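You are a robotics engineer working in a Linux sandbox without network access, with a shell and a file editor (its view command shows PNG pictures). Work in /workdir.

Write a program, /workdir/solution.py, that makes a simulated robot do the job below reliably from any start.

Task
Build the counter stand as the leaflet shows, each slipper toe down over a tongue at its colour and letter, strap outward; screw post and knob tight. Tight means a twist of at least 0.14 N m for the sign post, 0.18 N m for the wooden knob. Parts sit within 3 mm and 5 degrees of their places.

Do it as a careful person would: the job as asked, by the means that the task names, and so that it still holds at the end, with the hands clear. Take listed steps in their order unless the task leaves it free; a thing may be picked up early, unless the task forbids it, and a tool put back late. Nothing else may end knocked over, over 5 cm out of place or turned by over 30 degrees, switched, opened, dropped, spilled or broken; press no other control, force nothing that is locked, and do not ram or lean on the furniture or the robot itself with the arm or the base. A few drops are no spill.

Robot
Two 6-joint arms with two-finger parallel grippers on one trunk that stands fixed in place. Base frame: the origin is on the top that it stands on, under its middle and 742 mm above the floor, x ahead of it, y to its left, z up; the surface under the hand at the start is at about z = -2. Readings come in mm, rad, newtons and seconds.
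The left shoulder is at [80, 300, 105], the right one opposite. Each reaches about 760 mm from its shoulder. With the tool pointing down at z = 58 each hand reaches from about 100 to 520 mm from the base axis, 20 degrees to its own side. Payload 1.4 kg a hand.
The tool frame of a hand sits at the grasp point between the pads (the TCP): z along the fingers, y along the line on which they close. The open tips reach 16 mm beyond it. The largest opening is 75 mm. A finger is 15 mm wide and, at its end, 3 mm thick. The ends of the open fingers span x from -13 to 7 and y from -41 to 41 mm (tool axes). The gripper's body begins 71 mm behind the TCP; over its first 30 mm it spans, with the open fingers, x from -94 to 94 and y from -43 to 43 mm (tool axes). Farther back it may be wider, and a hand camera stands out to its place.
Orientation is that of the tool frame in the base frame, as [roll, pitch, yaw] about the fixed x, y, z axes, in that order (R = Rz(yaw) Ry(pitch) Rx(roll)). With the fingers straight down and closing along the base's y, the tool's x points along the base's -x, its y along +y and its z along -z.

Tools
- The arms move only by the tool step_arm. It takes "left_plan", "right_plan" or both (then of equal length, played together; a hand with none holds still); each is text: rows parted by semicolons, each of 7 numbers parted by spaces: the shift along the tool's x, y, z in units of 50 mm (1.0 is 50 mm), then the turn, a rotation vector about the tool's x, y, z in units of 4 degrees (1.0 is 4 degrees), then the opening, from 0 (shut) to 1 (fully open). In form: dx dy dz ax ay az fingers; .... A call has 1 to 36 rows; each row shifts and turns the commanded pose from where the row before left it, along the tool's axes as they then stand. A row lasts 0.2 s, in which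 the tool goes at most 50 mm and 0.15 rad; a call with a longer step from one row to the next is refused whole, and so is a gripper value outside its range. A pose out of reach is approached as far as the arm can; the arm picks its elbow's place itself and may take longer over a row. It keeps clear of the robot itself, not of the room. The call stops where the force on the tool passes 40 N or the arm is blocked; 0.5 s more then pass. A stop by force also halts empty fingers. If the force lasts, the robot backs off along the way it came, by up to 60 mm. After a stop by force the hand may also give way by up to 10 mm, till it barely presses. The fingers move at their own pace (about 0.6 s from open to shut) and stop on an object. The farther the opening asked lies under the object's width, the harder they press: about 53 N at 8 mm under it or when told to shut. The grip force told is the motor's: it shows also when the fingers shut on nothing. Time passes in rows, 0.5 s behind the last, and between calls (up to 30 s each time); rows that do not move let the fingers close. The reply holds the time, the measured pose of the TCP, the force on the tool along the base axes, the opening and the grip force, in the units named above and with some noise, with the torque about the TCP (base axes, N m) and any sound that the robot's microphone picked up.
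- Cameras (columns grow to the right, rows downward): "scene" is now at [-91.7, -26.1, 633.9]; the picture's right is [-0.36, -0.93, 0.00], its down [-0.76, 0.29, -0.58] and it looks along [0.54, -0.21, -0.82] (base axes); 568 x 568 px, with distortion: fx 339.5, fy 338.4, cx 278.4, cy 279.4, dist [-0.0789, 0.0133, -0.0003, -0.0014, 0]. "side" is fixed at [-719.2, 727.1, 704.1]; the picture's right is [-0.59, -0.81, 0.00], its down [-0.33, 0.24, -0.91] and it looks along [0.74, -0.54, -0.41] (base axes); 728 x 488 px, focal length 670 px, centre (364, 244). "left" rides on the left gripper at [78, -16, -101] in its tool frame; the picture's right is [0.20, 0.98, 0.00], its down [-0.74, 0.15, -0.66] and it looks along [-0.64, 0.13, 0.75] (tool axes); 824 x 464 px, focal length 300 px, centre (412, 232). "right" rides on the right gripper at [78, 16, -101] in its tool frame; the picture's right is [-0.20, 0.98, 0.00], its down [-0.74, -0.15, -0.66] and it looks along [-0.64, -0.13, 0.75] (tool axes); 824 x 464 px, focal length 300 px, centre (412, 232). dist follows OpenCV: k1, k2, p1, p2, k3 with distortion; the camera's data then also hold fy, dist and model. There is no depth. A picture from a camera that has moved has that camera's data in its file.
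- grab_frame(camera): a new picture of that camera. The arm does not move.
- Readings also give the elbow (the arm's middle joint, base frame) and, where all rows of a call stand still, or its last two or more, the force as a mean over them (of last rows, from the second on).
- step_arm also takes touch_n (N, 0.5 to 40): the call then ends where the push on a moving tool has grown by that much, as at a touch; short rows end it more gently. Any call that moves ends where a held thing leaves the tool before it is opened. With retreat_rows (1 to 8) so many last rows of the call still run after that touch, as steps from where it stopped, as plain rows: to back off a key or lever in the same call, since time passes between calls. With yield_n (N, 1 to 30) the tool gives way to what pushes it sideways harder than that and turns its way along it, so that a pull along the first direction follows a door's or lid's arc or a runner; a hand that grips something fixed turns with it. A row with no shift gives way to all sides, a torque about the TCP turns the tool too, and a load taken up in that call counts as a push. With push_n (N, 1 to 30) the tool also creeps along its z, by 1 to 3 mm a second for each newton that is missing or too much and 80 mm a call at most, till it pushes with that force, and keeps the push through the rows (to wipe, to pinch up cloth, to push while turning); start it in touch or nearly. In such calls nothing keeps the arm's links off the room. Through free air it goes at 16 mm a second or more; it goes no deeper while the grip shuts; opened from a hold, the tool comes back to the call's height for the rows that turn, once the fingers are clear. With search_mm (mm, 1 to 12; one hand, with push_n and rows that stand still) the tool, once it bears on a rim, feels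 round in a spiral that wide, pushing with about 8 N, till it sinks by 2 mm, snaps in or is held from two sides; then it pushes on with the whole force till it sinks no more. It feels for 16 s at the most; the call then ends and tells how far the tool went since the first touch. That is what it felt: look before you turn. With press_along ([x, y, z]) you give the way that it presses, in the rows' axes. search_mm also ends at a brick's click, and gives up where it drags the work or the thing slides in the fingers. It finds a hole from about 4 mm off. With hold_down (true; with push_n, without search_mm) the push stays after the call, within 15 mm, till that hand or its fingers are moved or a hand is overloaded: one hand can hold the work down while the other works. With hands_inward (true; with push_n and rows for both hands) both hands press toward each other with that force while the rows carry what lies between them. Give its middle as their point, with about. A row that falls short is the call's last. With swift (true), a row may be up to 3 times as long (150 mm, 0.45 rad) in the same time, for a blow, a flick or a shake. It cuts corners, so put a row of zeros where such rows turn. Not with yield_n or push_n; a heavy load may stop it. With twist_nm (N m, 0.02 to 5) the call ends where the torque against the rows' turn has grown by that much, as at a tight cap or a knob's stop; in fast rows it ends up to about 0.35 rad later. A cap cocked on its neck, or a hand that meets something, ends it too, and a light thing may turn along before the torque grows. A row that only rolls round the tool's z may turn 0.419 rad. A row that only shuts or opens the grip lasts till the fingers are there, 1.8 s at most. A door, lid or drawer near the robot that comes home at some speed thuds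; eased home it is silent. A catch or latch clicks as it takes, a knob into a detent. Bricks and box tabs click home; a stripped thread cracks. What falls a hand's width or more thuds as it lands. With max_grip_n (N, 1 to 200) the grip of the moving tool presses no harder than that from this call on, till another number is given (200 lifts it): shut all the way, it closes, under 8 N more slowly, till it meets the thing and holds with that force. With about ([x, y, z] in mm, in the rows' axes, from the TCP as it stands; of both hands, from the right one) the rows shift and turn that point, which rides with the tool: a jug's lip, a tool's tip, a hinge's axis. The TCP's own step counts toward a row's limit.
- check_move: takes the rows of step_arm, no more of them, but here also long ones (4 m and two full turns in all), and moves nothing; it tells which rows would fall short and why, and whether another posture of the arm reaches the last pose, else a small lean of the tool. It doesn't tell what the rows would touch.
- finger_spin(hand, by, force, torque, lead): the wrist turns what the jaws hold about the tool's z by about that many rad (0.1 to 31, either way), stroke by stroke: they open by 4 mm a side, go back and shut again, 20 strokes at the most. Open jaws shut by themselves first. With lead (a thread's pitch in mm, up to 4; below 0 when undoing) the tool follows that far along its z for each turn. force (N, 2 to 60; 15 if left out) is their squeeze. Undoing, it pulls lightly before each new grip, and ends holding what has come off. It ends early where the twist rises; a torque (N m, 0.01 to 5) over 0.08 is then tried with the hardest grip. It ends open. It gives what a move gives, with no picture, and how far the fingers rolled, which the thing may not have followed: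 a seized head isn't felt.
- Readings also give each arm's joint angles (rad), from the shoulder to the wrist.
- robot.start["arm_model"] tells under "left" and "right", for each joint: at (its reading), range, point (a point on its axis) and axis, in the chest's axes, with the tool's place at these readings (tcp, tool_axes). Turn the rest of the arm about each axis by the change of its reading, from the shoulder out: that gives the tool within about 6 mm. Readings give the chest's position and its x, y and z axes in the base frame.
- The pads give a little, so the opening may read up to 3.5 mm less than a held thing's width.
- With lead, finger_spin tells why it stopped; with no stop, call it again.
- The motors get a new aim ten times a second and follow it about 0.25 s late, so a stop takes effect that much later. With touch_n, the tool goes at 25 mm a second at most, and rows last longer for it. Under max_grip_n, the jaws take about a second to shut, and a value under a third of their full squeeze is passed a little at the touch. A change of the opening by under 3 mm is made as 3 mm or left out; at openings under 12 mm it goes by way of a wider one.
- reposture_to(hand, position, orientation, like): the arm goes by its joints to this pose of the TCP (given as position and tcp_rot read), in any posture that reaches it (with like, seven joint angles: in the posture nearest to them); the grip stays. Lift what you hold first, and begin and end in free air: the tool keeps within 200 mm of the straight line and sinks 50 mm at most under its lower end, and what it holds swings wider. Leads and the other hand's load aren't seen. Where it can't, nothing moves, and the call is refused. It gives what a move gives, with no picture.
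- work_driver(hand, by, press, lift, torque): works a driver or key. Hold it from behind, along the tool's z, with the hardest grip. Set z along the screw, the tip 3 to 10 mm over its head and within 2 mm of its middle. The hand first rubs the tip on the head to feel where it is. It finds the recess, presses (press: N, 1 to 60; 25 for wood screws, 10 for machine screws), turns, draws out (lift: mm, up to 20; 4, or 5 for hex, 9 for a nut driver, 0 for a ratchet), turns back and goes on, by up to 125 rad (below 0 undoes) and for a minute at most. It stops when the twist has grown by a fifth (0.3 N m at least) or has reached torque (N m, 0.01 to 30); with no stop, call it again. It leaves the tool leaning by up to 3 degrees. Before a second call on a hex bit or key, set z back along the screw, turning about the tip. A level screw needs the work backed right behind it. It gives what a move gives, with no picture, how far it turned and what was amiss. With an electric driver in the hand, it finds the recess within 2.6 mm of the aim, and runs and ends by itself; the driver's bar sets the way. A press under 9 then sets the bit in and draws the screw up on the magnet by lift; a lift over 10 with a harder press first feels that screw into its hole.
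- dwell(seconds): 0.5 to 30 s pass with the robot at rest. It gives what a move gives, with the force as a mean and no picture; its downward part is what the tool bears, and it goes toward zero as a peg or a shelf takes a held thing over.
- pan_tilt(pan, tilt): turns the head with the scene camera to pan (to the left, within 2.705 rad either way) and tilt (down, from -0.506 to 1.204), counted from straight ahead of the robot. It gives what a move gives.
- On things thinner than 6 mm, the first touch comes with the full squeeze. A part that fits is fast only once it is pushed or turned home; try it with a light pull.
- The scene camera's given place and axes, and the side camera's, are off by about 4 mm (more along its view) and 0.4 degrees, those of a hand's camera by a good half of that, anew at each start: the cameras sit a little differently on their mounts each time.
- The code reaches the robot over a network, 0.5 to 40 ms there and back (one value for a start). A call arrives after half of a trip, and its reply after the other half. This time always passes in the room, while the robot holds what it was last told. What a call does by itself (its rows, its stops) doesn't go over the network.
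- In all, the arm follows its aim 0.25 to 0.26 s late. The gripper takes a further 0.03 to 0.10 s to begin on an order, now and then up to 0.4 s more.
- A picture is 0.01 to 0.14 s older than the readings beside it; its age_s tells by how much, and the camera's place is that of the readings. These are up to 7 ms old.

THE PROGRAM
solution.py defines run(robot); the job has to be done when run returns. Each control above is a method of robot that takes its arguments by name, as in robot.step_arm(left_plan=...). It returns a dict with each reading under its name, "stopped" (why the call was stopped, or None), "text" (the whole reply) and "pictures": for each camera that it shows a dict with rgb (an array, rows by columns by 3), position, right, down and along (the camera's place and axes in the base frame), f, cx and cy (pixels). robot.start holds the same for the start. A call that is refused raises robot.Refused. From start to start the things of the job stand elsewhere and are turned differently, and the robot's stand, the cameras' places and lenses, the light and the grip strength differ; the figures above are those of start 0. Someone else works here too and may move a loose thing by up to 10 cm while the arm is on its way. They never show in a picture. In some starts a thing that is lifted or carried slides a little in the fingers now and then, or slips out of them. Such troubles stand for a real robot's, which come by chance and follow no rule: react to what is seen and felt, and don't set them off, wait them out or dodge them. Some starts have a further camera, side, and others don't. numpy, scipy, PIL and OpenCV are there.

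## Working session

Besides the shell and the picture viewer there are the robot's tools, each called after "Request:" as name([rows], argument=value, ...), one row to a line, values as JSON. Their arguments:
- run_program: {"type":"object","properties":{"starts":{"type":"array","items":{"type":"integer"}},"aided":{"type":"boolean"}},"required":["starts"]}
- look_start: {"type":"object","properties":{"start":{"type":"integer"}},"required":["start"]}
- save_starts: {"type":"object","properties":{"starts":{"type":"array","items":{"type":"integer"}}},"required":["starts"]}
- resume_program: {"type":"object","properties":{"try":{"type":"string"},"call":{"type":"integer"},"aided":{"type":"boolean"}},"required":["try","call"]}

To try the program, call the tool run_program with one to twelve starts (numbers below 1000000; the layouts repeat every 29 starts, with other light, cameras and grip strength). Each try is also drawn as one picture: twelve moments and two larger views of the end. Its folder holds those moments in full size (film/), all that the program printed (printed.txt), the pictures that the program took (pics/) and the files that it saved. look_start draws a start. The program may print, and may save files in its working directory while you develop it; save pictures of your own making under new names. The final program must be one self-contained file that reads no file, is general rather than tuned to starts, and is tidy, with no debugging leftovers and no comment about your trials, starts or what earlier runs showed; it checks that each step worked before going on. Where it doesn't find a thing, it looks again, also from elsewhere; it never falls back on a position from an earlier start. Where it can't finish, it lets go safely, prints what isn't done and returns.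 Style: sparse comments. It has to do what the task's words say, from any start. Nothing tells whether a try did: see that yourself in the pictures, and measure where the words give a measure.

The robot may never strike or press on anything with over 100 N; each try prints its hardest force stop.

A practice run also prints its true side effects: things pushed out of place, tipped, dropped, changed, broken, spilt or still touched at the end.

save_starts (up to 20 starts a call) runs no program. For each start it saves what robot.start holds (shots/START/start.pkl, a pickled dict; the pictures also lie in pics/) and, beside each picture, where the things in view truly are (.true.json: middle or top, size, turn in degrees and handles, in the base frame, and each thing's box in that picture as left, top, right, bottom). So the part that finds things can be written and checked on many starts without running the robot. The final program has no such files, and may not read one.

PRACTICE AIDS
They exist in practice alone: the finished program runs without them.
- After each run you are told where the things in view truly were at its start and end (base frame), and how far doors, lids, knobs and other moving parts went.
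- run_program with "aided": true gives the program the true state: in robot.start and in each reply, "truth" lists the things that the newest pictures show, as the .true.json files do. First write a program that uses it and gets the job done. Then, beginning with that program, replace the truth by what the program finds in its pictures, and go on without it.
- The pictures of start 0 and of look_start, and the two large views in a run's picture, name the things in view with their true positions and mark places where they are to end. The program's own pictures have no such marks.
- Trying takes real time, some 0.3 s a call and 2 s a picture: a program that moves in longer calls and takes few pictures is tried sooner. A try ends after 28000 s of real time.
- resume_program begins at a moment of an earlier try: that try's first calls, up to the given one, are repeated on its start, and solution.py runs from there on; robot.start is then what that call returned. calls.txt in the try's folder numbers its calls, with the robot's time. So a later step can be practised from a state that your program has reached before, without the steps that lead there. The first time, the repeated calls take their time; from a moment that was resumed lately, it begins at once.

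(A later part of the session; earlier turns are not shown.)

```bash
cd /workdir/dev && cat carry.py
```

```text
# Taking a part, passing it from hand to hand where the grip does not suit its place, and watching it.

STEADY = (0.6, 0.2, 0.6, 0.4, 1.5, 0.4)


class Goal:
    """A pose on the stand, reached straight down from rise above it, with room for a clockwise twist there."""

    def __init__(self, base, T, rise, cost, twist):
        self.base, self.local, self.rise, self.cost, self.twist = base, inv(base()) @ T, rise, cost, twist

    @property
    def T(self):
        return self.base() @ self.local


def offset(thing, T):
    return at(inv(T), thing.place[:3, 3])


def opening(width):
    return min(width + (12 if width < 10 else 16), 75)


def backed(W, way, far):
    """Tool poses drawn back along the fingers (way 0), straight up (1), or between the two."""
    d = way * UP - (1 - way) * W[..., :3, 2]
    out = W.copy()
    out[..., :3, 3] += far * d / (np.linalg.norm(d, axis=-1, keepdims=True) + 1e-9)
    return out


def price(arm, thing, W, widths, rise, lenient=0):
    """Cost of each tool pose for taking or leaving the thing there, and the best way to back off."""
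    best, ways = np.full(len(W), np.inf), np.zeros(len(W))
    for way in (0, 0.5, 1):
        q, room = arm.chain.ik(np.stack([W, backed(W, 1, rise / 2), backed(W, 1, rise), backed(W, way, 36)], 1))
        room, clear = room.min(1) + 0.012 * min(lenient, 2), np.zeros(len(W))
        todo = (room > 0.01) & np.isinf(best) & (way == 0 or thing.name != "post")
        for width in np.unique(widths[todo]):
            i = np.flatnonzero(todo & (widths == width))
            space = arm.space(hand_balls(min(width + 10, 75), 7), [thing.name], True)
            gaps = space.gaps(q[i].reshape(-1, 6), 25).reshape(len(i), 4, 2, -1)
            gaps[:, :, 1, -2 * len(FINGER_BALLS):] = 8 + 8 * (gaps[:, :, 1, -2 * len(FINGER_BALLS):] - 8)
            clear[i] = gaps.min((1, 2, 3)) + lenient
        ok = todo & (clear > 8)
        best[ok], ways[ok] = 0.12 / (room[ok] + 0.03) + 5 / (clear[ok] - 5.5) + 0.3 * way + 2 * np.maximum(q[ok, 0, 1] - 0.7, 0), way
    return best, ways


class Carrier(Scout):
    HANDOVER = 3.0

    def goal(self, T, rise, cost=0.0, twist=0.0):
        return Goal(self.rig.cal.base, T, rise, cost, twist)

    def place_costs(self, arm, thing, G, widths, goals, lenient=0):
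        W = np.concatenate([goal.T @ G for goal in goals])
        rise, widths = np.repeat([goal.rise for goal in goals], len(G))[:, None], np.tile(widths, len(goals))
        cost, ways = price(arm, thing, W, widths, rise, lenient)
        for share, forfeit in ((0.5, np.inf), (1, 3), (1.5, 1), (2, 0.5)) if goals[0].twist else ():
            ok = np.isfinite(cost)
            W = np.concatenate([goal.T @ pose(rz(-goal.twist * share)) @ G for goal in goals])
            cost[ok] += np.where(np.isinf(price(arm, thing, W[ok], widths[ok], 0, lenient)[0]), forfeit, 0)
        return cost.reshape(len(goals), -1) + [[goal.cost] for goal in goals], ways.reshape(len(goals), -1)

    def sharing(self, thing, G, width):
        """Cost of each of the thing's grasps for a second hand, while one holds it by G."""
        if not hasattr(thing, "hands"):
            hands = [np.vstack([hand_balls(opening(w)), PALM_BALLS - [0, 0, 40, 0]]) for w in thing.widths]
            thing.hands = np.array([at(g, h[:, :3]) for g, h in zip(thing.grasps, hands)]), hands[0][:, 3]
        first = hand_balls(opening(width))
        facing = thing.grasps[:, :3, 2] @ G[:3, 2]
        cost, i = np.full(len(facing), np.inf), np.flatnonzero((facing < 0.5) & (thing.costs < MAKESHIFT))
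        clear = ball_gaps(thing.hands[0][i], thing.hands[1], at(G, first[:, :3]), first[:, 3]).min((1, 2), initial=40)
        cost[i] = np.where(clear > 9, 8 / np.maximum(clear - 5, 1) + np.maximum(facing[i], 0) * 3, np.inf)
        return cost + self.HANDOVER

    def values(self, thing, goals, depth):
        """For each arm and grasp, the cost of getting the thing to a goal with at most depth handovers."""
        some, like = thing.kinds
        values = [self.place_costs(arm, thing, thing.grasps[some], thing.widths[some], goals)[0].min(0)[like] + thing.costs
                  for arm in self.rig.arms]
        if depth and not hasattr(type(thing), "pairs"):
            type(thing).pairs = np.array([self.sharing(thing, G, w) for G, w in zip(thing.grasps, thing.widths)])
        for _ in range(depth):
            values = [np.minimum(values[k], (thing.pairs + values[1 - k]).min(1) + thing.costs) for k in (0, 1)]
        return values

    def bring(self, thing, goals):
        """Get the thing into a hand that can set it at one of the goals; gives that goal and the way to back off."""
        for _ in range(12):
            if not thing.hand:
                self.take(thing, goals)
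                continue
            cost, ways = self.place_costs(thing.hand, thing, inv(thing.grip)[None], np.array([thing.width]), goals)
            k = int(cost.argmin())
            note("bring", thing.name, thing.hand.name, cost.min())
            if cost.min() < 6 or not self.hand_over(thing, goals, cost.min()):
                if np.isfinite(cost.min()):
                    return goals[k], ways[k, 0]
                self.put_down(thing, goals)
        raise Trouble("no way to bring the %s to its place" % thing.name)

    def holds(self, thing):
        """The tool's poses for the thing's grasps; on a fallen thing they are shallower where the table is in the way."""
        W = thing.T @ thing.grasps
        if thing.fallen:
            W = np.array([above(T, width, self.level(thing, T[:3, 3]), UP, 8) for T, width in zip(W, thing.widths)])
        return W

    def pick_costs(self, thing, goals):
        """Cost of the whole way to a goal for each arm and first grasp, and the ways to approach."""
        W = self.holds(thing)
        costs, ways = zip(*(price(arm, thing, W, thing.widths, thing.lift, thing.cramped) for arm in self.rig.arms))
        for depth in (0, 2):
            total = np.array(costs) + np.minimum(self.values(thing, goals, depth), MAKESHIFT + thing.costs) + thing.misses
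            if total.min() < 7:
                break
        return total, np.array(ways)

    def take(self, thing, goals):
        rig, rack = self.rig, self.rig.things["rack"]
        holder = rack if thing in rack.seats else thing
        self.glance(holder)
        self.make_sure(holder)
        total, ways = self.pick_costs(thing, goals)
        k, g = np.unravel_index(total.argmin(), total.shape)
        if thing.pad and holder is thing and total[k, g] > MAKESHIFT and thing.drags < 3 + thing.cramped and self.drag(thing, goals):
            return
        if np.isinf(total[k, g]):
            if thing.cramped < 6:
                thing.cramped += 2
                return
            holder.rough = True
            raise Trouble("neither hand can take the %s" % thing.name)
        arm, G, width, way = rig.arms[k], thing.grasps[g], thing.widths[g], ways[k, g]
        note("TAKE", thing.name, arm.name, "grasp", g, G[:3, 3], G[:3, 2], width, "cost", total[k, g], way)
        arm.opening = opening(width)
        arm.gap = max(arm.gap, arm.opening)
        planned = self.holds(thing)[g]
        self.approach(arm, planned, way)
        if self.glance(holder):
            return
        view = arm.look()
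        rig.sight_base(view)
        rig.loosen(thing, [4, 4, 1.5, 2, 2, 5] if thing.fallen else thing.spread, thing.level_axes(thing.T))
        thing.misses[k] += 0.7 * (np.abs(thing.grasps - G).max((1, 2)) < 0.4)
        fit = rig.sight(thing, view, 0.7)
        if not fit.ok and fit.shown > 30:
            holder.rough = True
            return
        W = self.holds(thing)[g]
        if apart(W, planned)[0] > 12 or np.isinf(price(arm, thing, W[None], np.array([width]), thing.lift, thing.cramped + 2)[0][0]):
            return
        flat = np.ptp(at(thing.T, thing.points)[:, 2]) < 6
        squaring, width = thing.gripped(G, width)
        if self.close_on(arm, shifted(W, -3 * flat * UP), way, width, thing):
            rack.fill({tongue: seat for tongue, seat in rack.seats.items() if tongue is not thing})
            if thing.soft:
                arm.grip(9, 5)
            self.attach(thing, arm, width, thing.T @ squaring)
            thing.source, thing.misses, thing.cramped = thing.T, 0 * thing.misses, 0
            arm.line(shifted(arm.T, thing.lift * thing.rising()), 9)
            if total[k, g] > MAKESHIFT:
                self.put_down(thing, goals)

    def approach(self, arm, W, way):
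        poses = np.array([backed(W, way, far) for far in (60, 48, 36)])
        q, room = arm.chain.ik(poses)
        self.give_way(arm, np.vstack([q, arm.chain.ik(W)[0]]), 50)
        self.travel(arm, q[np.argmax(np.where(room > 0, arm.space().clearance(q, 14), -99))])

    def travel(self, arm, q):
        self.give_way(arm, q, 25)
        if not arm.space().path(arm.q, q, 20, 25):
            self.give_way(arm, q, np.inf)
        arm.goto(q)

    def close_on(self, arm, W, way, width, thing):
        start, wide = arm.T, arm.opening
        stop = arm.trace([backed(W, way, 30), backed(W, way, 1.5)], 10)
        miss = at(inv(W), arm.T[:3, 3])
        if not stop and (abs(miss[1]) > 1 or np.linalg.norm(miss) > 2):
            stop = arm.line(W, 2)
        if not stop:
            arm.grip(thing.squeeze, 2 if thing.squeeze > 20 else 9)
        note("closed", arm.gap, width, arm.squeeze, miss, untwist(inv(W) @ arm.T) * [1, 1, 1, 57, 57, 57])
        if not stop and max(width - thing.give, 0.3 * width) < arm.gap < width + 5:
            return True
        arm.jaws(wide)
        arm.line(start)
        return False

    def attach(self, thing, arm, width, T):
        thing.hand, thing.width, thing.grip, arm.held = arm, width, inv(arm.T) @ T, thing
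        thing.squash(inv(thing.grip), min(arm.gap / width, 1))

    def check_held(self, thing, spread=(2, 1, 2, 1.5, 3, 1.5), beside=None):
        rig = self.rig
        thing.squash(inv(thing.grip), min(thing.hand.gap / thing.width, 1))
        views = [thing.hand.look(), thing.hand.other.look()]
        for view in views:
            rig.sight_base(view)
            if beside:
                rig.sight(beside, view)
        rig.loosen(thing, spread)
        fits = {view: rig.sight(thing, view) for view in views}
        seen = any(fit.ok for fit in fits.values())
        if thing.hand.gap < 0.3 * thing.width and not seen:
            thing.hand.lose()
        views = [view for view in views if fits[view].ok or not self.blends(view, thing)]
        if (seen or len(views) < 2) and all(fits[view].ok or fits[view].shown < 30 for view in views):
            return
        self.seek_in_hand(thing, views)
        rig.loosen(thing, (5, 1, 5, 2, 6, 2))
        if not any([rig.sight(thing, view).ok for view in views[::-1]]):
            raise Trouble("the %s is not in the hand as expected" % thing.name)

    def blends(self, view, thing):
        """Whether something of the thing's own colour lies behind it; that line of sight is avoided from then on."""
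        C, (own, near) = at(inv(view.T) @ thing.place, thing.points), np.zeros((2, view.h, view.w), np.uint8)
        view.hide(C, 1, own)
        view.hide(C, int(20 * view.f[0] / max(C[:, 2].mean(), 60)), near)
        evidence = self.evidence(view, thing)[near > 0]
        if (evidence > 0).sum() <= 0.8 * own.sum() + 0.2 * np.count_nonzero(evidence):
            return False
        self.rig.backdrops.append((thing.colour, unit(at(thing.place, thing.middle) - view.T[:3, 3])))
        note("BLENDS", view.arm.name, *self.rig.backdrops[-1])
        return True

    def seek_in_hand(self, thing, views):
        """Find how far the thing has swung and slid between the pads."""
        clues, tool = [(view, self.evidence(view, thing)) for view in views], thing.hand.T

        def slid(x):
            return pose(ry(x[2] * DEG), [x[0], 0, x[1]]) @ thing.grip

        def value(x):
            return sum(agreement(view, thing, tool @ slid(x), evidence)[0] for view, evidence in clues) - np.abs(x).sum() / 1500

        x = max(product((-10, 0, 10), (-10, 0, 10), range(-90, 91, 5)), key=value)
        for step in (4, 2):
            x = max((np.add(x, d) for d in product((-step, 0, step), repeat=3)), key=value)
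        note("SLID", thing.name, x, value(x), value((0, 0, 0)))
        thing.grip = slid(x)

    def release(self, thing, way, gap=None):
        arm = thing.hand
        arm.let_go()
        arm.jaws(gap or min(thing.width + 10, 75))
        self.withdraw(arm, way)

    def withdraw(self, arm, way):
        start, shares = arm.T, (0.3, 0.6, 1, 1, 1)
        anywhere = [shifted(start, 45 * unit(d)) for d in self.rig.rng.normal(size=(120, 3))]
        for poses in ([backed(start, way, far) for far in (36, 48, 60)], anywhere):
            q, room = arm.chain.ik(np.array([[blend(start, T, s) for s in shares] for T in poses]))
            clear = arm.space().clearance(q.reshape(-1, 6), 12).reshape(room.shape).sum(1)
            if room.min(1).max() > -0.02:
                return arm.line(poses[np.argmax(np.where(room.min(1) > -0.02, clear, -np.inf))], 12)

    def put_down(self, thing, goals=None):
        """Lay what a hand holds on a free spot from which it can be brought to the goals; the knob may go on the rack."""
        rig, arm, rack, n = self.rig, thing.hand, self.rig.things["rack"], 8000 if thing.swings else 3000
        rests = rig.rng.integers(int(isinstance(thing, Post)), len(thing.rests), n)
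        T = np.tile(np.eye(4), (n, 1, 1))
        T[:, :3, :3] = spin(2, rig.rng.uniform(0, 2 * np.pi, n))
        T[:, :3, 3] = rig.rng.uniform([140, -560, rig.floor + 1], [520, 560, rig.floor + 1], (n, 3))
        raised = (np.arange(n) < 600) & (rests == 0) & isinstance(thing, Knob) & (not rack.seats)
        T[raised, :3, 3] = at(rack.T, np.outer(rig.rng.integers(-2, 3, raised.sum()), [0, 40, 0]) + 23 * UP)
        T = T @ np.array([pose(p=at(rest, thing.middle) * [-1, -1, 0]) @ rest for rest in thing.rests])[rests]
        T[:, :3, :3] = T[:, :3, :3] @ spin(2, rig.rng.uniform(0, 2 * np.pi, n) * bool(thing.swings))
        room = np.where(raised, 11, self.room(thing, T))
        cost, ways = price(arm, thing, T @ inv(thing.grip), np.full(n, thing.width), 30, 2)
        cost += np.where(room > 10, 40 / np.maximum(room, 1), np.inf) + 4 * (rests > 0)
        order, kinds = np.argsort(cost + rig.rng.uniform(0, 2, n))[:np.isfinite(cost).sum()], rests - raised
        spots = np.array([k for kind in np.unique(kinds) for k in order[kinds[order] == kind][:30]], int)
        if not len(spots):
            raise Trouble("no room to put the %s down" % thing.name)
        values = self.values(thing, goals, 2) if goals else ()
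        for k in spots if goals else ():
            cost[k] += self.prospect(thing, T[k], values)
        k = spots[cost[spots].argmin()]
        note("PUT DOWN", thing.name, T[k, :3, 3], rests[k], cost[k])
        self.travel(arm, arm.chain.ik(shifted(T[k], 30 * UP) @ inv(thing.grip))[0])
        arm.line(shifted(T[k], -2 * UP) @ inv(thing.grip), 5)
        self.release(thing, ways[k])
        thing.T[2, 3] = T[k, 2, 3] - 1
        thing.rough, thing.fallen = not raised[k], rests[k] > 0 or isinstance(thing, Tongue)

    def drag(self, thing, goals):
        """Draw a flat thing that no hand can take to a better spot with the tips of the shut fingers; it trails behind them."""
        rig, n, best = self.rig, 3000, (np.inf,)
        ways = rig.rng.uniform(-120, 120, (n, 3)) * [1, 1, 0]
        top = at(thing.T, thing.pad) + 100 * UP
        top[2] -= min(ray_entry(solid, top, -UP[None], 0)[0] for solid in thing.solids(thing.T))
        askew = wrap(heading(top - at(thing.T, thing.middle)) - np.arctan2(ways[:, 1], ways[:, 0]))
        T = np.tile(np.eye(4), (3, n, 1, 1))
        for S, share in zip(T, (0.4, 0.7, 1)):
            S[:, :3, :3] = spin(2, 2 * np.arctan(np.tan(askew / 2) * np.exp(-share * np.linalg.norm(ways, axis=1) / 130)) - askew)
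            S[:, :3, 3] = top + share * ways
        T = T @ shifted(thing.T, -top)
        room, values, hand = self.room(thing, T).min(0), self.values(thing, goals, 2), hand_balls(0)
        W = np.tile(np.eye(4), (5, n, 1, 1))
        W[..., :3, :3] = R = Rot.from_euler("ZYZ", rig.rng.uniform([0, 115, 0], [360, 180, 360], (n, 3)) * DEG).as_matrix()
        tip = hand[(R[:, 2] @ hand[:, :3].T - hand[:, 3]).argmin(1)]
        for S, (share, rise) in zip(W, ((0, 30), (0, 0), (0.5, 0), (1, 0), (1, 30))):
            S[:, :3, 3] = top + share * ways + (rise + tip[:, 3:]) * UP - np.einsum("nij,nj->ni", R, tip[:, :3])
        for arm in (arm for arm in rig.arms if not arm.held):
            (q, reach), space = arm.chain.ik(W), arm.space(hand_balls(0, 12), [thing.name], True)
            for k in np.flatnonzero((reach.min(0) > 0.05) & (tip[:, 2] > 5) & (room > min(15, self.room(thing, thing.T))))[:150]:
                clear = space.clearance(q[:, k], 30).min()
                if clear > 10:
                    cost = self.prospect(thing, T[2, k], values) + 40 / (clear - 5) + 60 / (max(room[k], 0) + 5) + abs(np.linalg.norm(ways[k]) - 80) / 15
                    best = min(best, (cost + np.linalg.norm(T[2, k, :3, 3] - arm.chain.foot) / 50, k, arm))
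        if np.isinf(best[0]):
            return False
        _, k, arm = best
        note("DRAG", thing.name, arm.name, best[0], ways[k], W[0, k, :3, 2], thing.T[:3, 3], T[2, k, :3, 3], heading(thing.T[:3, 1]), heading(T[2, k, :3, 1]))
        arm.grip(20)
        self.approach(arm, W[1, k], 1)
        arm.trace([W[0, k], W[1, k]], 8)
        arm.trace([W[1, k], W[3, k], W[3, k], W[4, k]], 6, np.outer([3, 3, 0, 0], -UP) + np.outer([0, 2.5, 0, 0], unit(ways[k])))
        thing.T, thing.rough, thing.fallen, thing.drags = T[2, k], True, True, thing.drags + 1
        return True

    def room(self, thing, T):
        """How far the thing at these poses is from all others, and from the end of what is known to be table."""
        P = thing.cloud[:, :3] @ np.swapaxes(T[..., :3, :3], -1, -2) + T[..., None, :3, 3]
        solids = self.rig.arms[0].space(ignore=[thing.name]).solids
        inside = 30 - (P[..., :2] @ self.rig.table[:, :2].T + self.rig.table[:, 2]).max((-1, -2))
        return np.min([inside] + [(solid_distance(s, P) - thing.cloud[:, 3]).min(-1) for s in solids], 0)

    def prospect(self, thing, T, values):
        """Cost of taking the thing from T once the stand is full."""
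        self.rig.fixed["slippers"] = [drum(self.rig.cal.base(), 114, 0, 166)]
        costs = [(price(arm, thing, T @ thing.grasps, thing.widths, thing.lift)[0] + v).min() for arm, v in zip(self.rig.arms, values)]
        del self.rig.fixed["slippers"]
        return min(50, *costs)

    def meetings(self, thing, G):
        """Postures in which the hand that has the thing offers it so that the other can take it by G, best first."""
        giver, taker, rng, n = thing.hand, thing.hand.other, self.rig.rng, 12000
        T = np.tile(np.eye(4), (n, 1, 1))
        T[:, :3, :3] = Rot.random(n, rng).as_matrix()
        T[:, :3, 3] = rng.uniform([170, -130, 110], [480, 130, 380], (n, 3)) - T[:, :3, :3] @ thing.middle
        back = pose(p=[0, 0, -55])
        (qa, ra), (qb, rb) = (arm.chain.ik(np.stack([T @ g, T @ g @ back], 1)) for arm, g in ((giver, inv(thing.grip)), (taker, G)))
        room = np.minimum(ra.min(1), rb.min(1))
        cost = 0.25 / np.maximum(room, 0.01) + travel(qa[:, 0], giver.q) / 900 + T[:, 2, 3] / 300
        found = []
        spaces = [giver.space(alone=True), taker.space(hand_balls(75), alone=True)]
        for i in [i for i in np.argsort(cost)[:120] if room[i] > 0.08]:
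            if min(space.clearance(q[i], 31).min() for space, q in zip(spaces, (qa, qb))) > 30:
                both = [arm_balls(arm.chain, q[i, 0], PALM_BALLS[:2]) for arm, q in ((giver, qa), (taker, qb))]
                if ball_gaps(both[0][0], wary(both[0][1]), both[1][0], wary(both[1][1])).min() > 25:
                    found.append((cost[i], qa[i, 0]))
                    break
        return found

    def hand_over(self, thing, goals, limit):
        rig, giver, taker = self.rig, thing.hand, thing.hand.other
        total = self.sharing(thing, inv(thing.grip), thing.width) + self.values(thing, goals, 1)[rig.arms.index(taker)]
        best = (limit + 1, None, None)
        for g in np.argsort(total)[:40]:
            if total[g] + 1.5 < best[0]:
                best = min([best] + [(total[g] + cost, g, q) for cost, q in self.meetings(thing, thing.grasps[g])], key=lambda b: b[0])
        _, g, q = best
        if g is None:
            return False
        G, width = thing.grasps[g], thing.widths[g]
        note("PASS", thing.name, "to", taker.name, g, G[:3, 3], G[:3, 2], width, total[g], best[0])
        self.give_way(giver, q, 40)
        self.travel(giver, q)
        taker.opening = opening(width + 4)
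        taker.gap = max(taker.gap, taker.opening)
        taker.goto(taker.chain.ik(backed(thing.place @ G, 0, 55))[0])
        self.check_held(thing)
        T = thing.place
        if np.isinf(self.sharing(thing, inv(thing.grip), thing.width - 8)[g]) or taker.chain.ik(T @ G)[1] < 0:
            return True
        if thing.soft:
            giver.grip(thing.squeeze)
        if self.close_on(taker, T @ G, 0, width, thing):
            giver.held = None
            if thing.soft:
                for arm, force in ((taker, 14), (giver, 3), (giver, 1)):
                    arm.grip(force)
                giver.jaws(thing.width + 2)
            giver.jaws(opening(thing.width))
            if thing.soft:
                taker.grip(8)
            self.attach(thing, taker, width, T)
            giver.line(backed(giver.T, 0, 55), 14)
            self.check_held(thing)
        return True

    def watch(self, arm, points, names, postures):
        """Bring the idle hand's camera to where it sees the points from another side than the working hand's does."""
        rig, watcher, middle = self.rig, arm.other, np.mean(points, 0)
        own, (P, r) = unit(middle - arm.camera()[:3, 3]), arm.balls(np.array(postures))
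        avoid = P, r + 25
        q, C = (a[:900] for a in watcher.viewpoints(points, 140, 480, 0, 70, count=20000))
        room = watcher.space()
        room.other = avoid
        q, C = np.vstack([watcher.q, q]), np.vstack([[watcher.camera()], C])
        free = np.concatenate([room.clearance(some, 27) > 26 for some in np.array_split(q, len(q) // 60 + 1)])
        stay, free[0] = free[0] and watcher.frames(points), True
        q, eyes = q[free], C[free, :3, 3]
        far = np.linalg.norm(middle - eyes, axis=1)
        rays = (middle - eyes) / far[:, None]
        cost = far / 150 + 2.5 * (rays @ own) ** 2 + travel(q, watcher.q) / 1500
        cost += 3 * np.maximum(0.4 - np.abs(rays @ arm.T[:3, 1]), 0)
        cost += sum(3 * ramp(rays @ ray, 0.7, 0.95) for colour, ray in rig.backdrops if colour == arm.held.colour)
        cost[0] += -0.8 if stay else 99
        body = arm_balls(arm.chain, arm.q, hand_balls(arm.gap))
        order = np.argsort(cost)[:150]
        q, cost = q[order], cost[order] + [5 * (1 - rig.visible(eye, points, body, names).mean()) for eye in eyes[order]]
        note("watch", len(free), free.sum(), cost.min())
        if not (stay and order[cost.argmin()] == 0) and not watcher.take_best(q[order != 0], cost[order != 0], 24):
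            watcher.park(postures)
```

```bash
cd /workdir/dev && cat plan.py && sed -n 215,581p arm.py
```

```text
# Collision model and path search. The arm is a set of balls; things are boxes and upright drums.

def balls(a, b, r, n, r2=None):
    return np.column_stack([np.linspace(a, b, n), np.linspace(r, r if r2 is None else r2, n)])


def box(T, half):
    return T, np.array(half, float), False


def drum(T, radius, z0, z1):
    return T @ pose(p=[0, 0, (z0 + z1) / 2]), np.array([radius, radius, (z1 - z0) / 2]), True


def solid_distance(solid, P):
    T, half, round_ = solid
    d = np.abs((P - T[:3, 3]) @ T[:3, :3])
    if round_:
        d = np.stack([np.hypot(d[..., 0], d[..., 1]) - half[0], d[..., 2] - half[2]], -1)
    else:
        d = d - half
    out = np.maximum(d, 0)
    return np.sqrt((out * out).sum(-1)) + np.minimum(d.max(-1), 0)


def ball_gaps(P, r, Q, s):
    return np.sqrt(np.maximum((P * P).sum(-1)[..., None] - 2 * P @ Q.T + (Q * Q).sum(-1), 0)) - r[:, None] - s


def ray_entry(solid, eye, D, grow):
    """Share of each ray eye + t D at which it enters the solid, or infinity."""
    T, half, round_ = solid
    o, d, half = (eye - T[:3, 3]) @ T[:3, :3], D @ T[:3, :3] + 1e-9, half + grow
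    ends = np.sort([(-half - o) / d, (half - o) / d], 0)
    first, last = ends[0].max(1), ends[1].min(1)
    if round_:
        a, b = (d[:, :2] ** 2).sum(1), d[:, :2] @ o[:2]
        root = np.sqrt(np.maximum(b * b - a * (o[:2] @ o[:2] - half[0] ** 2), 0))
        first, last = np.maximum(first, (-b - root) / a), np.minimum(last, (root - b) / a)
    return np.where((first < last) & (last > 0), first, np.inf)


ARM_BALLS = {
    1: balls([0, 0, -220], [0, 0, 0], 45, 6, 55),
    2: np.vstack([balls([-200, 0, 0], [-170, 0, 0], 50, 2), balls([-130, 0, 0], [0, 0, 0], 38, 5, 42)]),
    3: np.array([[-35, 0, 35, 34], [0, 0, 65, 42], [0, 0, 0, 38]], float),
}


PALM_BALLS = np.vstack([balls([-44, 0, -140], [-44, 0, -108], 36, 2), balls([-24, -30, -84], [-24, 30, -84], 20, 3),
                        balls([-64, -30, -84], [-64, 30, -84], 20, 3), balls([0, 0, -112], [55, 0, -104], 12, 4, 20),
                        [[82, -12, -105, 24], [82, 12, -105, 24]]])
FINGER_BALLS = np.vstack([balls([4, 1.5, 12], [2, 3, -10], 4.5, 4, 6), balls([-7, 1.5, 10], [-21, 3, -11], 4.5, 4, 6),
                          balls([-1, 5, -22], [-5, 10, -58], 9, 3, 15), balls([-25, 5, -22], [-58, 10, -66], 9, 4, 17),
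                          [[-25, 10, -52, 14]]])


def hand_balls(gap, trim=0.0):
    finger = FINGER_BALLS + [0, gap / 2, 0, -trim]
    return np.vstack([PALM_BALLS, finger, finger * [1, -1, 1, 1]])


def arm_balls(chain, q, hand):
    Rs, ps = chain.frames(q)
    parts = [(Rs[j], ps[j], b) for j, b in ARM_BALLS.items()] + [(Rs[5] @ TOOL0, ps[5], hand)]
    P = np.concatenate([b[:, :3] @ np.swapaxes(R, -1, -2) + p[..., None, :] for R, p, b in parts], -2)
    return P, np.concatenate([b[:, 3] for _, _, b in parts])


def wary(r):
    """The radii of an arm's balls toward the other arm, from whose wrist the robot keeps well away."""
    return r + 20 * (np.arange(len(r)) == 14)


class Space:
    """What one arm, with what it holds, has to keep clear of."""

    def __init__(self, chain, hand, solids, other, floor):
        self.chain, self.hand, self.solids, self.other, self.floor = chain, hand, solids, other, floor
        self.column = drum(pose(p=chain.foot), 70, -20, 150)
        self.middles = np.array([s[0][:3, 3] for s in solids])
        self.sizes = np.array([[np.linalg.norm(s[1])] for s in solids])

    def gaps(self, q, cap=60.0):
        """For each posture, each ball's distance to the nearest thing, followed by its height over the table."""
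        P, r = arm_balls(self.chain, np.atleast_2d(q), self.hand)
        d = np.full(P.shape[:2], float(cap))
        flat, radii, best = P.reshape(-1, 3), np.tile(r, len(P)), d.reshape(-1)
        lo, hi = (flat - radii[:, None]).min(0) - cap, (flat + radii[:, None]).max(0) + cap
        for k in np.flatnonzero(((self.middles + self.sizes > lo) & (self.middles - self.sizes < hi)).all(1)):
            off = flat - self.middles[k]
            near = np.flatnonzero(np.einsum("ij,ij->i", off, off) < (self.sizes[k] + radii + cap) ** 2)
            if len(near):
                best[near] = np.minimum(best[near], solid_distance(self.solids[k], flat[near]) - radii[near])
        n = len(self.hand)
        own = (np.linalg.norm(P[:, -n:, None] - P[:, None, :5], axis=-1) - r[:5]).min(2)
        d[:, -n:] = np.minimum(d[:, -n:], np.minimum(own, solid_distance(self.column, P[:, -n:])) - r[-n:])
        if self.other is not None:
            d = np.minimum(d, ball_gaps(P, wary(r), *self.other).min(2) - 6)
        return np.hstack([d, P[..., 2] - self.floor - r])

    def clearance(self, q, cap=60.0):
        return self.gaps(q, cap).min(1)

    def free(self, a, b, margin, ends):
        q = np.linspace(a, b, int(travel(a, b) / 9) + 2)
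        need = np.repeat([margin, 2.5 * margin], len(ends[0][1]) // 2)
        for end, has in ends:
            need = np.minimum(need, has - 1 + 0.12 * travel(q, end)[:, None])
        return all((self.gaps(q[k::4], margin + 1) >= need[k::4]).all() for k in range(min(4, len(q))))

    def path(self, a, b, margin, rounds=500):
        ends = [(q, self.gaps(q)[0]) for q in (a, b)]
        if self.free(a, b, margin, ends):
            return [a, b]
        rng = np.random.default_rng(0)
        trees = [([a], [-1]), ([b], [-1])]
        lo = np.maximum(np.minimum(a, b) - [0.7, 0.9, 0.9, 1.0, 0.7, 0.7], self.chain.lo + 0.03)
        hi = np.minimum(np.maximum(a, b) + [0.7, 0.3, 0.7, 0.7, 0.7, 0.7], self.chain.hi - 0.03)

        def grow(tree, goal, steps):
            nodes, parents = tree
            k = int(np.argmin(travel(np.array(nodes), goal)))
            for _ in range(steps):
                far = travel(nodes[k], goal)
                q = nodes[k] + (goal - nodes[k]) * min(1, 90 / max(far, 1e-6))
                if self.chain.ik(self.chain.fk(q))[1] < 0 or not self.free(nodes[k], q, margin, ends):
                    break
                nodes.append(q)
                parents.append(k)
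                k = len(nodes) - 1
                if far <= 90:
                    return k, True
            return k, False

        def branch(tree, k):
            return [] if k < 0 else branch(tree, tree[1][k]) + [tree[0][k]]

        for i in range(rounds):
            one, two = trees[i % 2], trees[1 - i % 2]
            k, _ = grow(one, rng.uniform(lo, hi), 3)
            m, met = grow(two, one[0][k], 40)
            if met:
                way = branch(one, k) + branch(two, m)[::-1]
                return self.shorten(way[::-1] if i % 2 else way, margin, ends)
        return None

    def shorten(self, way, margin, ends):
        out, i = [way[0]], 0
        while i < len(way) - 1:
            i = next((j for j in range(len(way) - 1, i + 1, -1) if self.free(way[i], way[j], margin, ends)), i + 1)
            out.append(way[i])
        return out


def travel(a, b):
    return np.linalg.norm((a - b) * [480, 450, 380, 240, 180, 110], axis=-1)
                self.anchor()
            self.track(part[:0] if stop else part)
            if stop:
                note(self.name, stop)
                if self.held and "left the tool" in stop:
                    self.lose()
                return stop
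        return None

    def let_go(self):
        thing, self.held = self.held, None
        thing.T, thing.hand = thing.place, None
        thing.squash(np.eye(4), 1)
        return thing

    def lose(self):
        thing = self.let_go()
        thing.lost = True
        raise Trouble("the %s slipped out of the fingers" % thing.name)

    def split(self, a, b):
        far, turn = apart(*self.motors.fk(np.array([a, b])))
        return [b] if far < 49 and turn < 0.147 else self.split(a, (a + b) / 2) + self.split((a + b) / 2, b)

    def anchor(self):
        """Command the pose where the arm stands, since rows count from the commanded pose."""
        self.aim = np.clip(self.reading, self.motors.lo, self.motors.hi)
        T = self.motors.fk(self.aim)
        try:
            self.rig.call("reposture_to", hand=self.name, position=T[:3, 3].tolist(),
                          orientation=Rot.from_matrix(T[:3, :3]).as_euler("xyz").tolist(),
                          like=list(self.rig.reply[self.name + "_joint angles"]))
        except self.rig.robot.Refused as refusal:
            note("anchor refused", refusal)

    def yields(self, q, force, point):
        """How far the joints give under a force at a point of the tool."""
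        return self.motors.jac(q).T @ np.r_[force, cross(self.motors.fk(q)[:3, :3] @ point, force)] / self.STIFFNESS

    def droop(self, q):
        return self.yields(q, -self.held.weight * UP, at(self.held.grip, self.held.middle)) if self.held else np.zeros(6)

    def track(self, aims):
        amount, lag, bias = 0, 1.4 * self.drive.lag(self.load), self.drive.bias(self.load) + self.droop(self.reading)
        self.way = np.zeros(6)
        for aim in [*aims, None]:
            now = self.reading
            if aim is not None:
                aim = aim + bias
                now = np.clip(self.last, aim - lag, aim + lag)
                self.way = np.sign(aim - now) * (np.abs(aim - now) > 0.9 * lag)
            self.slack = np.clip(self.slack - (now - self.last), -self.PLAY, self.PLAY)
            amount += np.linalg.norm(now - self.last)
            self.last = now
        self.rig.cal.moved(self, amount)
        self.chain.stance = self.stance()

    def learn(self):
        """After a free move; a great miss means that the robot cut the rows short."""
        off, lag = self.reading - self.aim - self.droop(self.reading), 1.5 * self.drive.lag(self.load) + 0.003
        excess = off - np.clip(off, self.drive.bias(self.load) - lag, self.drive.bias(self.load) + lag)
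        far, turn = apart(*self.motors.fk(np.array([self.reading, self.reading - excess])))
        if far > 4 or turn > 0.02:
            note("DESYNC", self.name, off * 1000, far, turn)
            self.anchor()
        elif np.abs(excess).max() < 0.008:
            self.drive.learn(self.way, self.load, off)

    def aims_for(self, qs):
        """Motor aims that lead each joint by its friction, so that the links pass through qs."""
        qs = np.array(qs)
        before, loads = np.vstack([self.q, qs[:-1]]), gravity_torque(self.motors, qs)
        lags, biases = self.drive.lag(loads), self.drive.bias(loads) + [self.droop(q) for q in qs]
        lead, slack, aims = np.clip((self.aim + biases[0] - self.reading) / lags[0], -1, 1), self.slack, []
        for q, step, lag in zip(qs - self.error(qs, None, loads) - biases, qs - before, lags):
            share = np.clip(np.abs(step) / 0.0015, 0, 1)
            lead = lead + share * (np.sign(step) - lead)
            slack = slack + share * (-np.sign(step) * self.PLAY - slack)
            aims.append(q - slack + lead * lag)
        return np.array(aims)

    def follow(self, way):
        qs, pace = [], 34 if self.held else 44
        for a, b in zip(way, way[1:]):
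            Ts = self.chain.fk(np.linspace(a, b, 7))
            length = 6 * max(max(d, t * 320) for d, t in map(apart, Ts, Ts[1:]))
            qs += [a + (b - a) * s for s in eased(max(length, travel(a, b) / 2), pace)]
        aims = self.aims_for(qs)
        if not self.allowed(aims):
            return False
        if self.send(aims):
            raise Trouble("the %s arm was stopped on its way" % self.name)
        self.learn()
        return True

    def goto(self, q):
        space = self.space()
        for margin, rounds in ((24, 100), (14, 200), (7, 400)):
            way = space.path(self.q, q, margin, rounds)
            if way and self.follow(way):
                return
        raise Trouble("no clear way for the %s arm" % self.name)

    def through(self, Ts, forces=(), point=(0, 0, 0), trim=0, **options):
        """Pass through the poses, bearing with the forces at a point of the tool."""
        qs, room = self.chain.ik(np.array(Ts))
        if room.min() < -0.03:
            raise Trouble("out of the %s arm's reach" % self.name)
        aims = self.aims_for(qs) + trim
        for aim, q, force in zip(aims, qs, forces):
            aim += self.yields(q, force, point)
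        return self.send(aims, **options)

    def line(self, T, pace=15.0):
        return self.trace([T], pace)

    def trace(self, Ts, pace, forces=None, point=(0, 0, 0), trim=0):
        Ts, forces = [self.T, *Ts], np.vstack([0 * UP, np.zeros((len(Ts), 3)) if forces is None else forces])
        ramps = np.linalg.norm(np.diff(forces, axis=0) * [4, 4, 1], axis=1)
        marks = np.cumsum([0] + [max(far, turn * 200, ramp, 1e-3) for (far, turn), ramp in zip(map(apart, Ts, Ts[1:]), ramps)])
        where = np.interp(eased(marks[-1], pace) * marks[-1], marks, np.arange(len(Ts))) - 1e-9
        forces = np.array([np.interp(where, np.arange(len(Ts)), f) for f in forces.T]).T
        return self.through([blend(Ts[int(s)], Ts[int(s) + 1], s % 1) for s in where], forces, point, trim)

    def settle(self, T, within, point, tries):
        """Come down to T again and again, allowing for the miss of the time before; gives that allowance."""
        goal, start = self.chain.ik(np.array([T, shifted(T, 4 * UP)]))[0]
        way, load = np.where(goal > start, 1, -1), gravity_torque(self.motors, goal)
        lag = self.drive.lag(load)
        lead = plain = way * (lag + self.PLAY) - self.error(goal) - self.drive.bias(load) - self.droop(goal)
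        for k in range(tries):
            wound = start + lead - way * (2.8 * lag + 2 * self.PLAY)
            first = start + lead - way * 0.5 * lag
            self.send([wound, wound, *(first + (goal + lead - first) * s for s in (0, 0.4, 0.7, 0.9, 1))])
            miss = at(self.T, point) - at(T, point)
            note("   settle", way, (goal - self.q) * 1000, (self.aim - self.reading) * 1000, miss)
            if np.linalg.norm(miss * [1, 1, 0.5]) < within:
                break
            lead = lead + (goal - self.q) * (1 if k == 0 else 0.6)
        return lead - plain

    def jaws(self, gap, rest=2, **options):
        self.opening = float(np.clip(gap, 0, 75))
        return self.send([], rest, **options)

    def grip(self, force, rows=3):
        """Soft things give as the fingers meet them, which may end the call early."""
        return self.jaws(0, rows, max_grip_n=force) and self.jaws(0, rows, max_grip_n=force)

    def look(self):
        pic = self.rig.robot.grab_frame(camera=self.name)["pictures"][self.name]
        view = View(pic, self.cast)
        for hull in hand_hulls(self.chain.side, self.gap):
            view.hide(at(inv(self.mount()), hull))
        view.T, view.arm = self.camera(), self
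        view.balls = arm_balls(self.other.chain, self.other.q, hand_balls(self.other.gap))
        self.rig.record(view, pic, self)  # DEV
        return view

    def fit_mount(self):
        view = self.look()
        view.hidden[:], view.T = False, np.eye(4)
        fit = Fit(finger_outline(self.chain.side, self.gap), view, inv(self.mount()), variance([3, 3, 3, 0.3, 0.3, 0.3]), 16)
        note(self.name, "mount", fit.share, fit.x)
        return fit.share > 0.6 and self.rig.cal.update(lambda x: inv(self.mount(x)), fit.T, fit)

    def viewpoints(self, points, near, far, low=40, high=90, toward=None, count=6000):
        """Postures from which all the points show in the hand's picture."""
        rng, middle = self.rig.rng, np.mean(points, 0)
        turn = rng.uniform(-np.pi, np.pi, count) if toward is None else toward[0] + toward[1] * rng.uniform(-1, 1, count)
        R = spin(2, turn) @ spin(1, (90 + rng.uniform(low, high, count)) * DEG) @ spin(2, rng.uniform(-np.pi, np.pi, count))
        C = np.tile(np.eye(4), (count, 1, 1))
        C[:, :3, 3] = middle - R[:, :, 2] * rng.uniform(near, far, (count, 1))
        C[:, :3, :3] = R @ spin(1, rng.uniform(-0.5, 0.5, count)) @ spin(0, rng.uniform(-0.5, -0.1, count))
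        q, room = self.chain.ik(C @ inv(self.mount()))
        q, C = q[room > 0.05], C[room > 0.05]
        ok = self.frames(points, C)
        return q[ok], C[ok]

    def frames(self, points, C=None):
        C = self.camera() if C is None else C
        self.blank.hidden[:] = False
        for hull in hand_hulls(self.chain.side, self.gap):
            self.blank.hide(at(inv(self.mount()), hull), 8)
        P = (points - C[..., None, :3, 3]) @ C[..., :3, :3]
        return (self.blank.shows(self.blank.pixels(P), 12) & (P[..., 2] > 50)).all(-1)

    def take_best(self, q, cost, margin):
        space, order = self.space(), np.argsort(cost)[:2000]
        for i in range(0, len(order), 40):
            some = q[order[i:i + 40]]
            for goal in some[space.clearance(some) > margin][:1]:
                way = space.path(self.q, goal, min(margin, 22), 80)
                if way and self.follow(way):
                    return True
        return False

    def fold(self):
        lifted, folded = self.q, self.parked()
        lifted[1], folded[0] = -0.1, lifted[0]
        self.follow([self.q, lifted, folded, self.parked()])

    def park(self, postures=()):
        """Fold up and outward, leaning farther out where the other arm would come near in these postures."""
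        q, space = self.parked() + np.outer([0, 0.4, 0.75], [0, 1, -1, 0, 0, 0]), self.space()
        space.other = self.other.balls(np.vstack([self.other.q, np.reshape(postures, (-1, 6))]))
        q = q[np.argmax(space.clearance(q, 30))]
        if travel(self.q, q) > 30:
            self.goto(q)

    def parked(self):
        return np.array([-self.chain.side * 1.2, -0.5, 1.5, 1.2, 0, 0])


def eased(length, pace, ramp=2):
    """Shares of a way, in steps of at most pace, with a gentle start and end."""
    for n in range(1, 400):
        k = np.arange(n)
        speed = np.minimum(np.minimum((k + 1) / ramp, ((n - k) / 4) ** 1.4), 1)
        if speed.sum() * pace >= length:
            break
    return np.cumsum(speed) / speed.sum()


class Rig:
    def __init__(self, robot):
        self.robot, self.cal, self.rng = robot, Calibration(), np.random.default_rng(1)
        self.arms = [Arm(self, "left"), Arm(self, "right")]
        self.reply, self.free_slots, self.resting, self.head = robot.start, list(range(6)), None, np.eye(4)
        self.table, self.backdrops = None, []
        self.cal.set_base(pose(p=[2000, 0, BASE_H]), [1] * 4)
        tongues = [Tongue("tongue %d" % (k + 1)) for k in range(6)]
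        slippers = [Slipper("%s slipper %d" % (colour, k % 2 + 1), colour) for k, (colour, _) in enumerate(PLACES)]
        self.things = {t.name: t for t in [Rack(tongues), *tongues, *slippers, Sign(), Post(), Knob(), Leaflet()]}
        self.fixed = {"mast": [drum(pose(), 62, -20, 130), drum(pose(p=[-45, 0, 0]), 65, 130, 800)],
                      "plates": [box(pose(p=[61, y, 0]), [43, 80, 18]) for y in (-265, 265)]}

    @property
    def floor(self):
        return self.cal.base()[2, 3] - BASE_H

    def record(self, *a):  # DEV
        pass  # DEV

    def call(self, name, **arguments):
        self.reply = getattr(self.robot, name)(**arguments)
        for arm in self.arms:
            arm.read(self.reply)
        return self.reply

    def solids(self):
        out = dict(self.fixed, base=[drum(self.cal.base(), BASE_R, -BASE_H, 0)])
        out.update({name: t.solids(t.T) for name, t in self.things.items() if t.T is not None and not t.hand})
        return out

    def visible(self, eye, P, balls, names, colour=None):
        """Which points are neither behind something else nor in front of something of the same colour."""
        D = P - eye
        ok = np.ones(len(P), bool)
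        groups = [(t.name, t.colour, t.solids(t.place)) for t in self.things.values() if t.T is not None and not t.lost]
        for owner, shade, solids in groups + [("base", None, [drum(self.cal.base(), BASE_R, -BASE_H, 0)])]:
            alike = colour is not None and (shade == colour or {shade, colour} == {"wood", "orange"})
            for solid in solids * (owner not in names):
                ok &= ray_entry(solid, eye, D, 1.0 if shade else -1.0) > (9 if alike else 1)
        C, r = balls[0] - eye, balls[1] + 1
        t = np.clip(D @ C.T / (D * D).sum(1)[:, None], 0, 1)
        return ok & ((C * C).sum(1) - 2 * t * (D @ C.T) + t * t * (D * D).sum(1)[:, None] > r * r).all(1)

    def screened(self, outline, T, view, names, colour):
        def seen(eye):
            groups = outline(eye)
            ok = self.visible(view.T[:3, 3], at(T, np.vstack([g[1] for g in groups])), view.balls, names, colour)
            parts = np.split(ok, np.cumsum([len(g[1]) for g in groups]))
            return [(g[0], *(a[k] for a in g[1:])) for g, k in zip(groups, parts) if k.any()]
        return seen

    def fit(self, thing, view, guess, prior, reach=6):
        names = [t.name for t in (thing, *thing.seats)]
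        return Fit(self.screened(thing.outline, guess, view, names, thing.colour), view, guess, prior, reach)

    def loosen(self, thing, spread, pivot=np.eye(4)):
        """Take the thing's pose as unsure: about the TCP if it is held, else about pivot."""
        if thing.hand:
            self.cal.reset(self.cal.HELD, variance(spread, inv(thing.grip)))
        else:
            self.cal.reset(self.cal.RESTING, variance(spread, pivot))
            self.resting = thing

    def update(self, view, place, fit, floor=0.0, gate=60):
        cal, before = self.cal, inv(self.cal.base())
        ok = cal.update(lambda x: inv(view.arm.camera(x)) @ place(x), inv(view.T) @ fit.T, fit, floor, gate)
        for arm in self.arms:
            arm.chain.stance = arm.stance()
            if arm.held:
                arm.held.grip = arm.held.grip @ twist(cal.x[cal.HELD])
        for thing in self.things.values():
            if thing.mounted:
                thing.T = cal.base() @ before @ thing.T
        if self.resting:
            self.resting.T = self.resting.T @ twist(cal.x[cal.RESTING])
        cal.x[cal.HELD] = cal.x[cal.RESTING] = 0
        return ok

    def sight(self, thing, view, share=0.5):
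        """Correct the poses of a loosened thing and of the arms by a picture from a hand that has not moved since."""
        cal, arm = self.cal, view.arm

        def place(x):
            if thing.hand:
                return thing.hand.tool(x) @ thing.grip @ twist(x[cal.HELD])
            return (cal.base(x) @ inv(cal.base()) @ thing.T if thing.mounted else thing.T) @ twist(x[cal.RESTING])

        view.T = arm.camera()
        prior = cal.doubt(lambda x: inv(arm.camera(x)) @ place(x)) + thing.vagueness
        floor = thing.vagueness + (variance([1, 0, 1, 0, 3, 0], inv(thing.grip)) if thing.soft and arm is thing.hand else 0)
        trials = [view.project(at(thing.place @ twist(d), thing.cloud[:, :3])) for d in (0 * prior[0], *np.linalg.cholesky(prior).T)]
        reach = 2 + 2 * np.sqrt(np.square(trials[1:] - trials[0]).sum((0, 2)))[view.shows(trials[0])].max(initial=2)
        fit = self.fit(thing, view, thing.place, 2 * prior, min(reach, 16))
        fit.ok = fit.met > 12 and fit.share > share and self.update(view, place, fit, floor)
        note("  sight", thing.name, arm.name, fit.ok, fit.shown, fit.share, round(reach), fit.x * [1, 1, 1, 57, 57, 57, 1], cal.surprise)
        return fit

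    def sight_base(self, view, rough=False):
        guess, view.T = self.cal.base(), view.arm.camera()
        if rough:
            if self.free_slots:
                planes, turns = [shifted(guess, z * UP) for z in range(-30, 31, 15)], np.array([-5, 0, 5]) * DEG
                guess = max((seek_base(view, T, 110, turns) for T in planes), key=lambda found: found[0])[1]
            outline = self.screened(base_outline([]), self.cal.base(), view, ["base"], None)
            fits = [Fit(outline, view, guess, variance([20, 20, 20, 5, 5, 5]), reach) for reach in (12, 24)]
            guess = max(fits, key=lambda fit: fit.met).T
        prior = variance([5, 5, 5, 1, 1, 1] if rough else [2, 2, 2, 0.3, 0.3, 0.3])
        fit = Fit(self.screened(base_outline(self.free_slots), self.cal.base(), view, ["base"], None), view, guess, prior, 4)
        floor = variance([0.08] * 3 + [0.03] * 3)
        ok = fit.met > 25 and fit.share > 0.6 and self.update(view, self.cal.base, fit, floor, 45)
        if not ok and fit.shown > 60 and not rough:
            return self.sight_base(view, True)
        for far in (1, 30):
            if not ok and fit.met > 60 and fit.share > (0.68 if far == 1 else 0.8):
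                self.cal.distrust(view.arm)
                self.cal.shake_base(far)
                ok = self.update(view, self.cal.base, fit, floor, 45)
        note("  base", view.arm.name, ok, round(fit.met), fit.share, fit.x * [1, 1, 1, 57, 57, 57, 1], getattr(self.cal, "surprise", 0))
        return ok

    def observe(self, arms, *things):
        """Look through the hands' cameras; tells for each thing whether it showed about where it was expected."""
        views = [arm.look() for arm in arms]
        for view in views:
            self.sight_base(view)
        return [any([self.sight(thing, view).ok for view in views]) for thing in things]

    def calibrate(self, arm, count=6):
        points, used = at(self.cal.base(), ring(70, 0, 6)[0]), []
        for _ in range(count + 4):
            q, C = arm.viewpoints(points, 190, 420, 25, 90, count=20000)
            away = C[:, :3, 3] - self.cal.base()[:3, 3]
            cost = np.linalg.norm(away, axis=1) + 0.5 * np.hypot(away[:, 0], away[:, 1]) + 0.1 * travel(q, arm.q)
            if used:
                cost -= 130 * np.min([np.linalg.norm((q - u) * [1, 1.5, 1.5, 1, 1, 0.7], axis=1) for u in used], 0)
            if arm.take_best(q, cost, 45 if len(used) < 2 else 30) and self.sight_base(arm.look(), True):
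                used.append(arm.q)
            if len(used) == count:
                break
        arm.set_limits()
        if len(used) < 3:
            raise Trouble("the %s hand's camera does not find the base" % arm.name)
```

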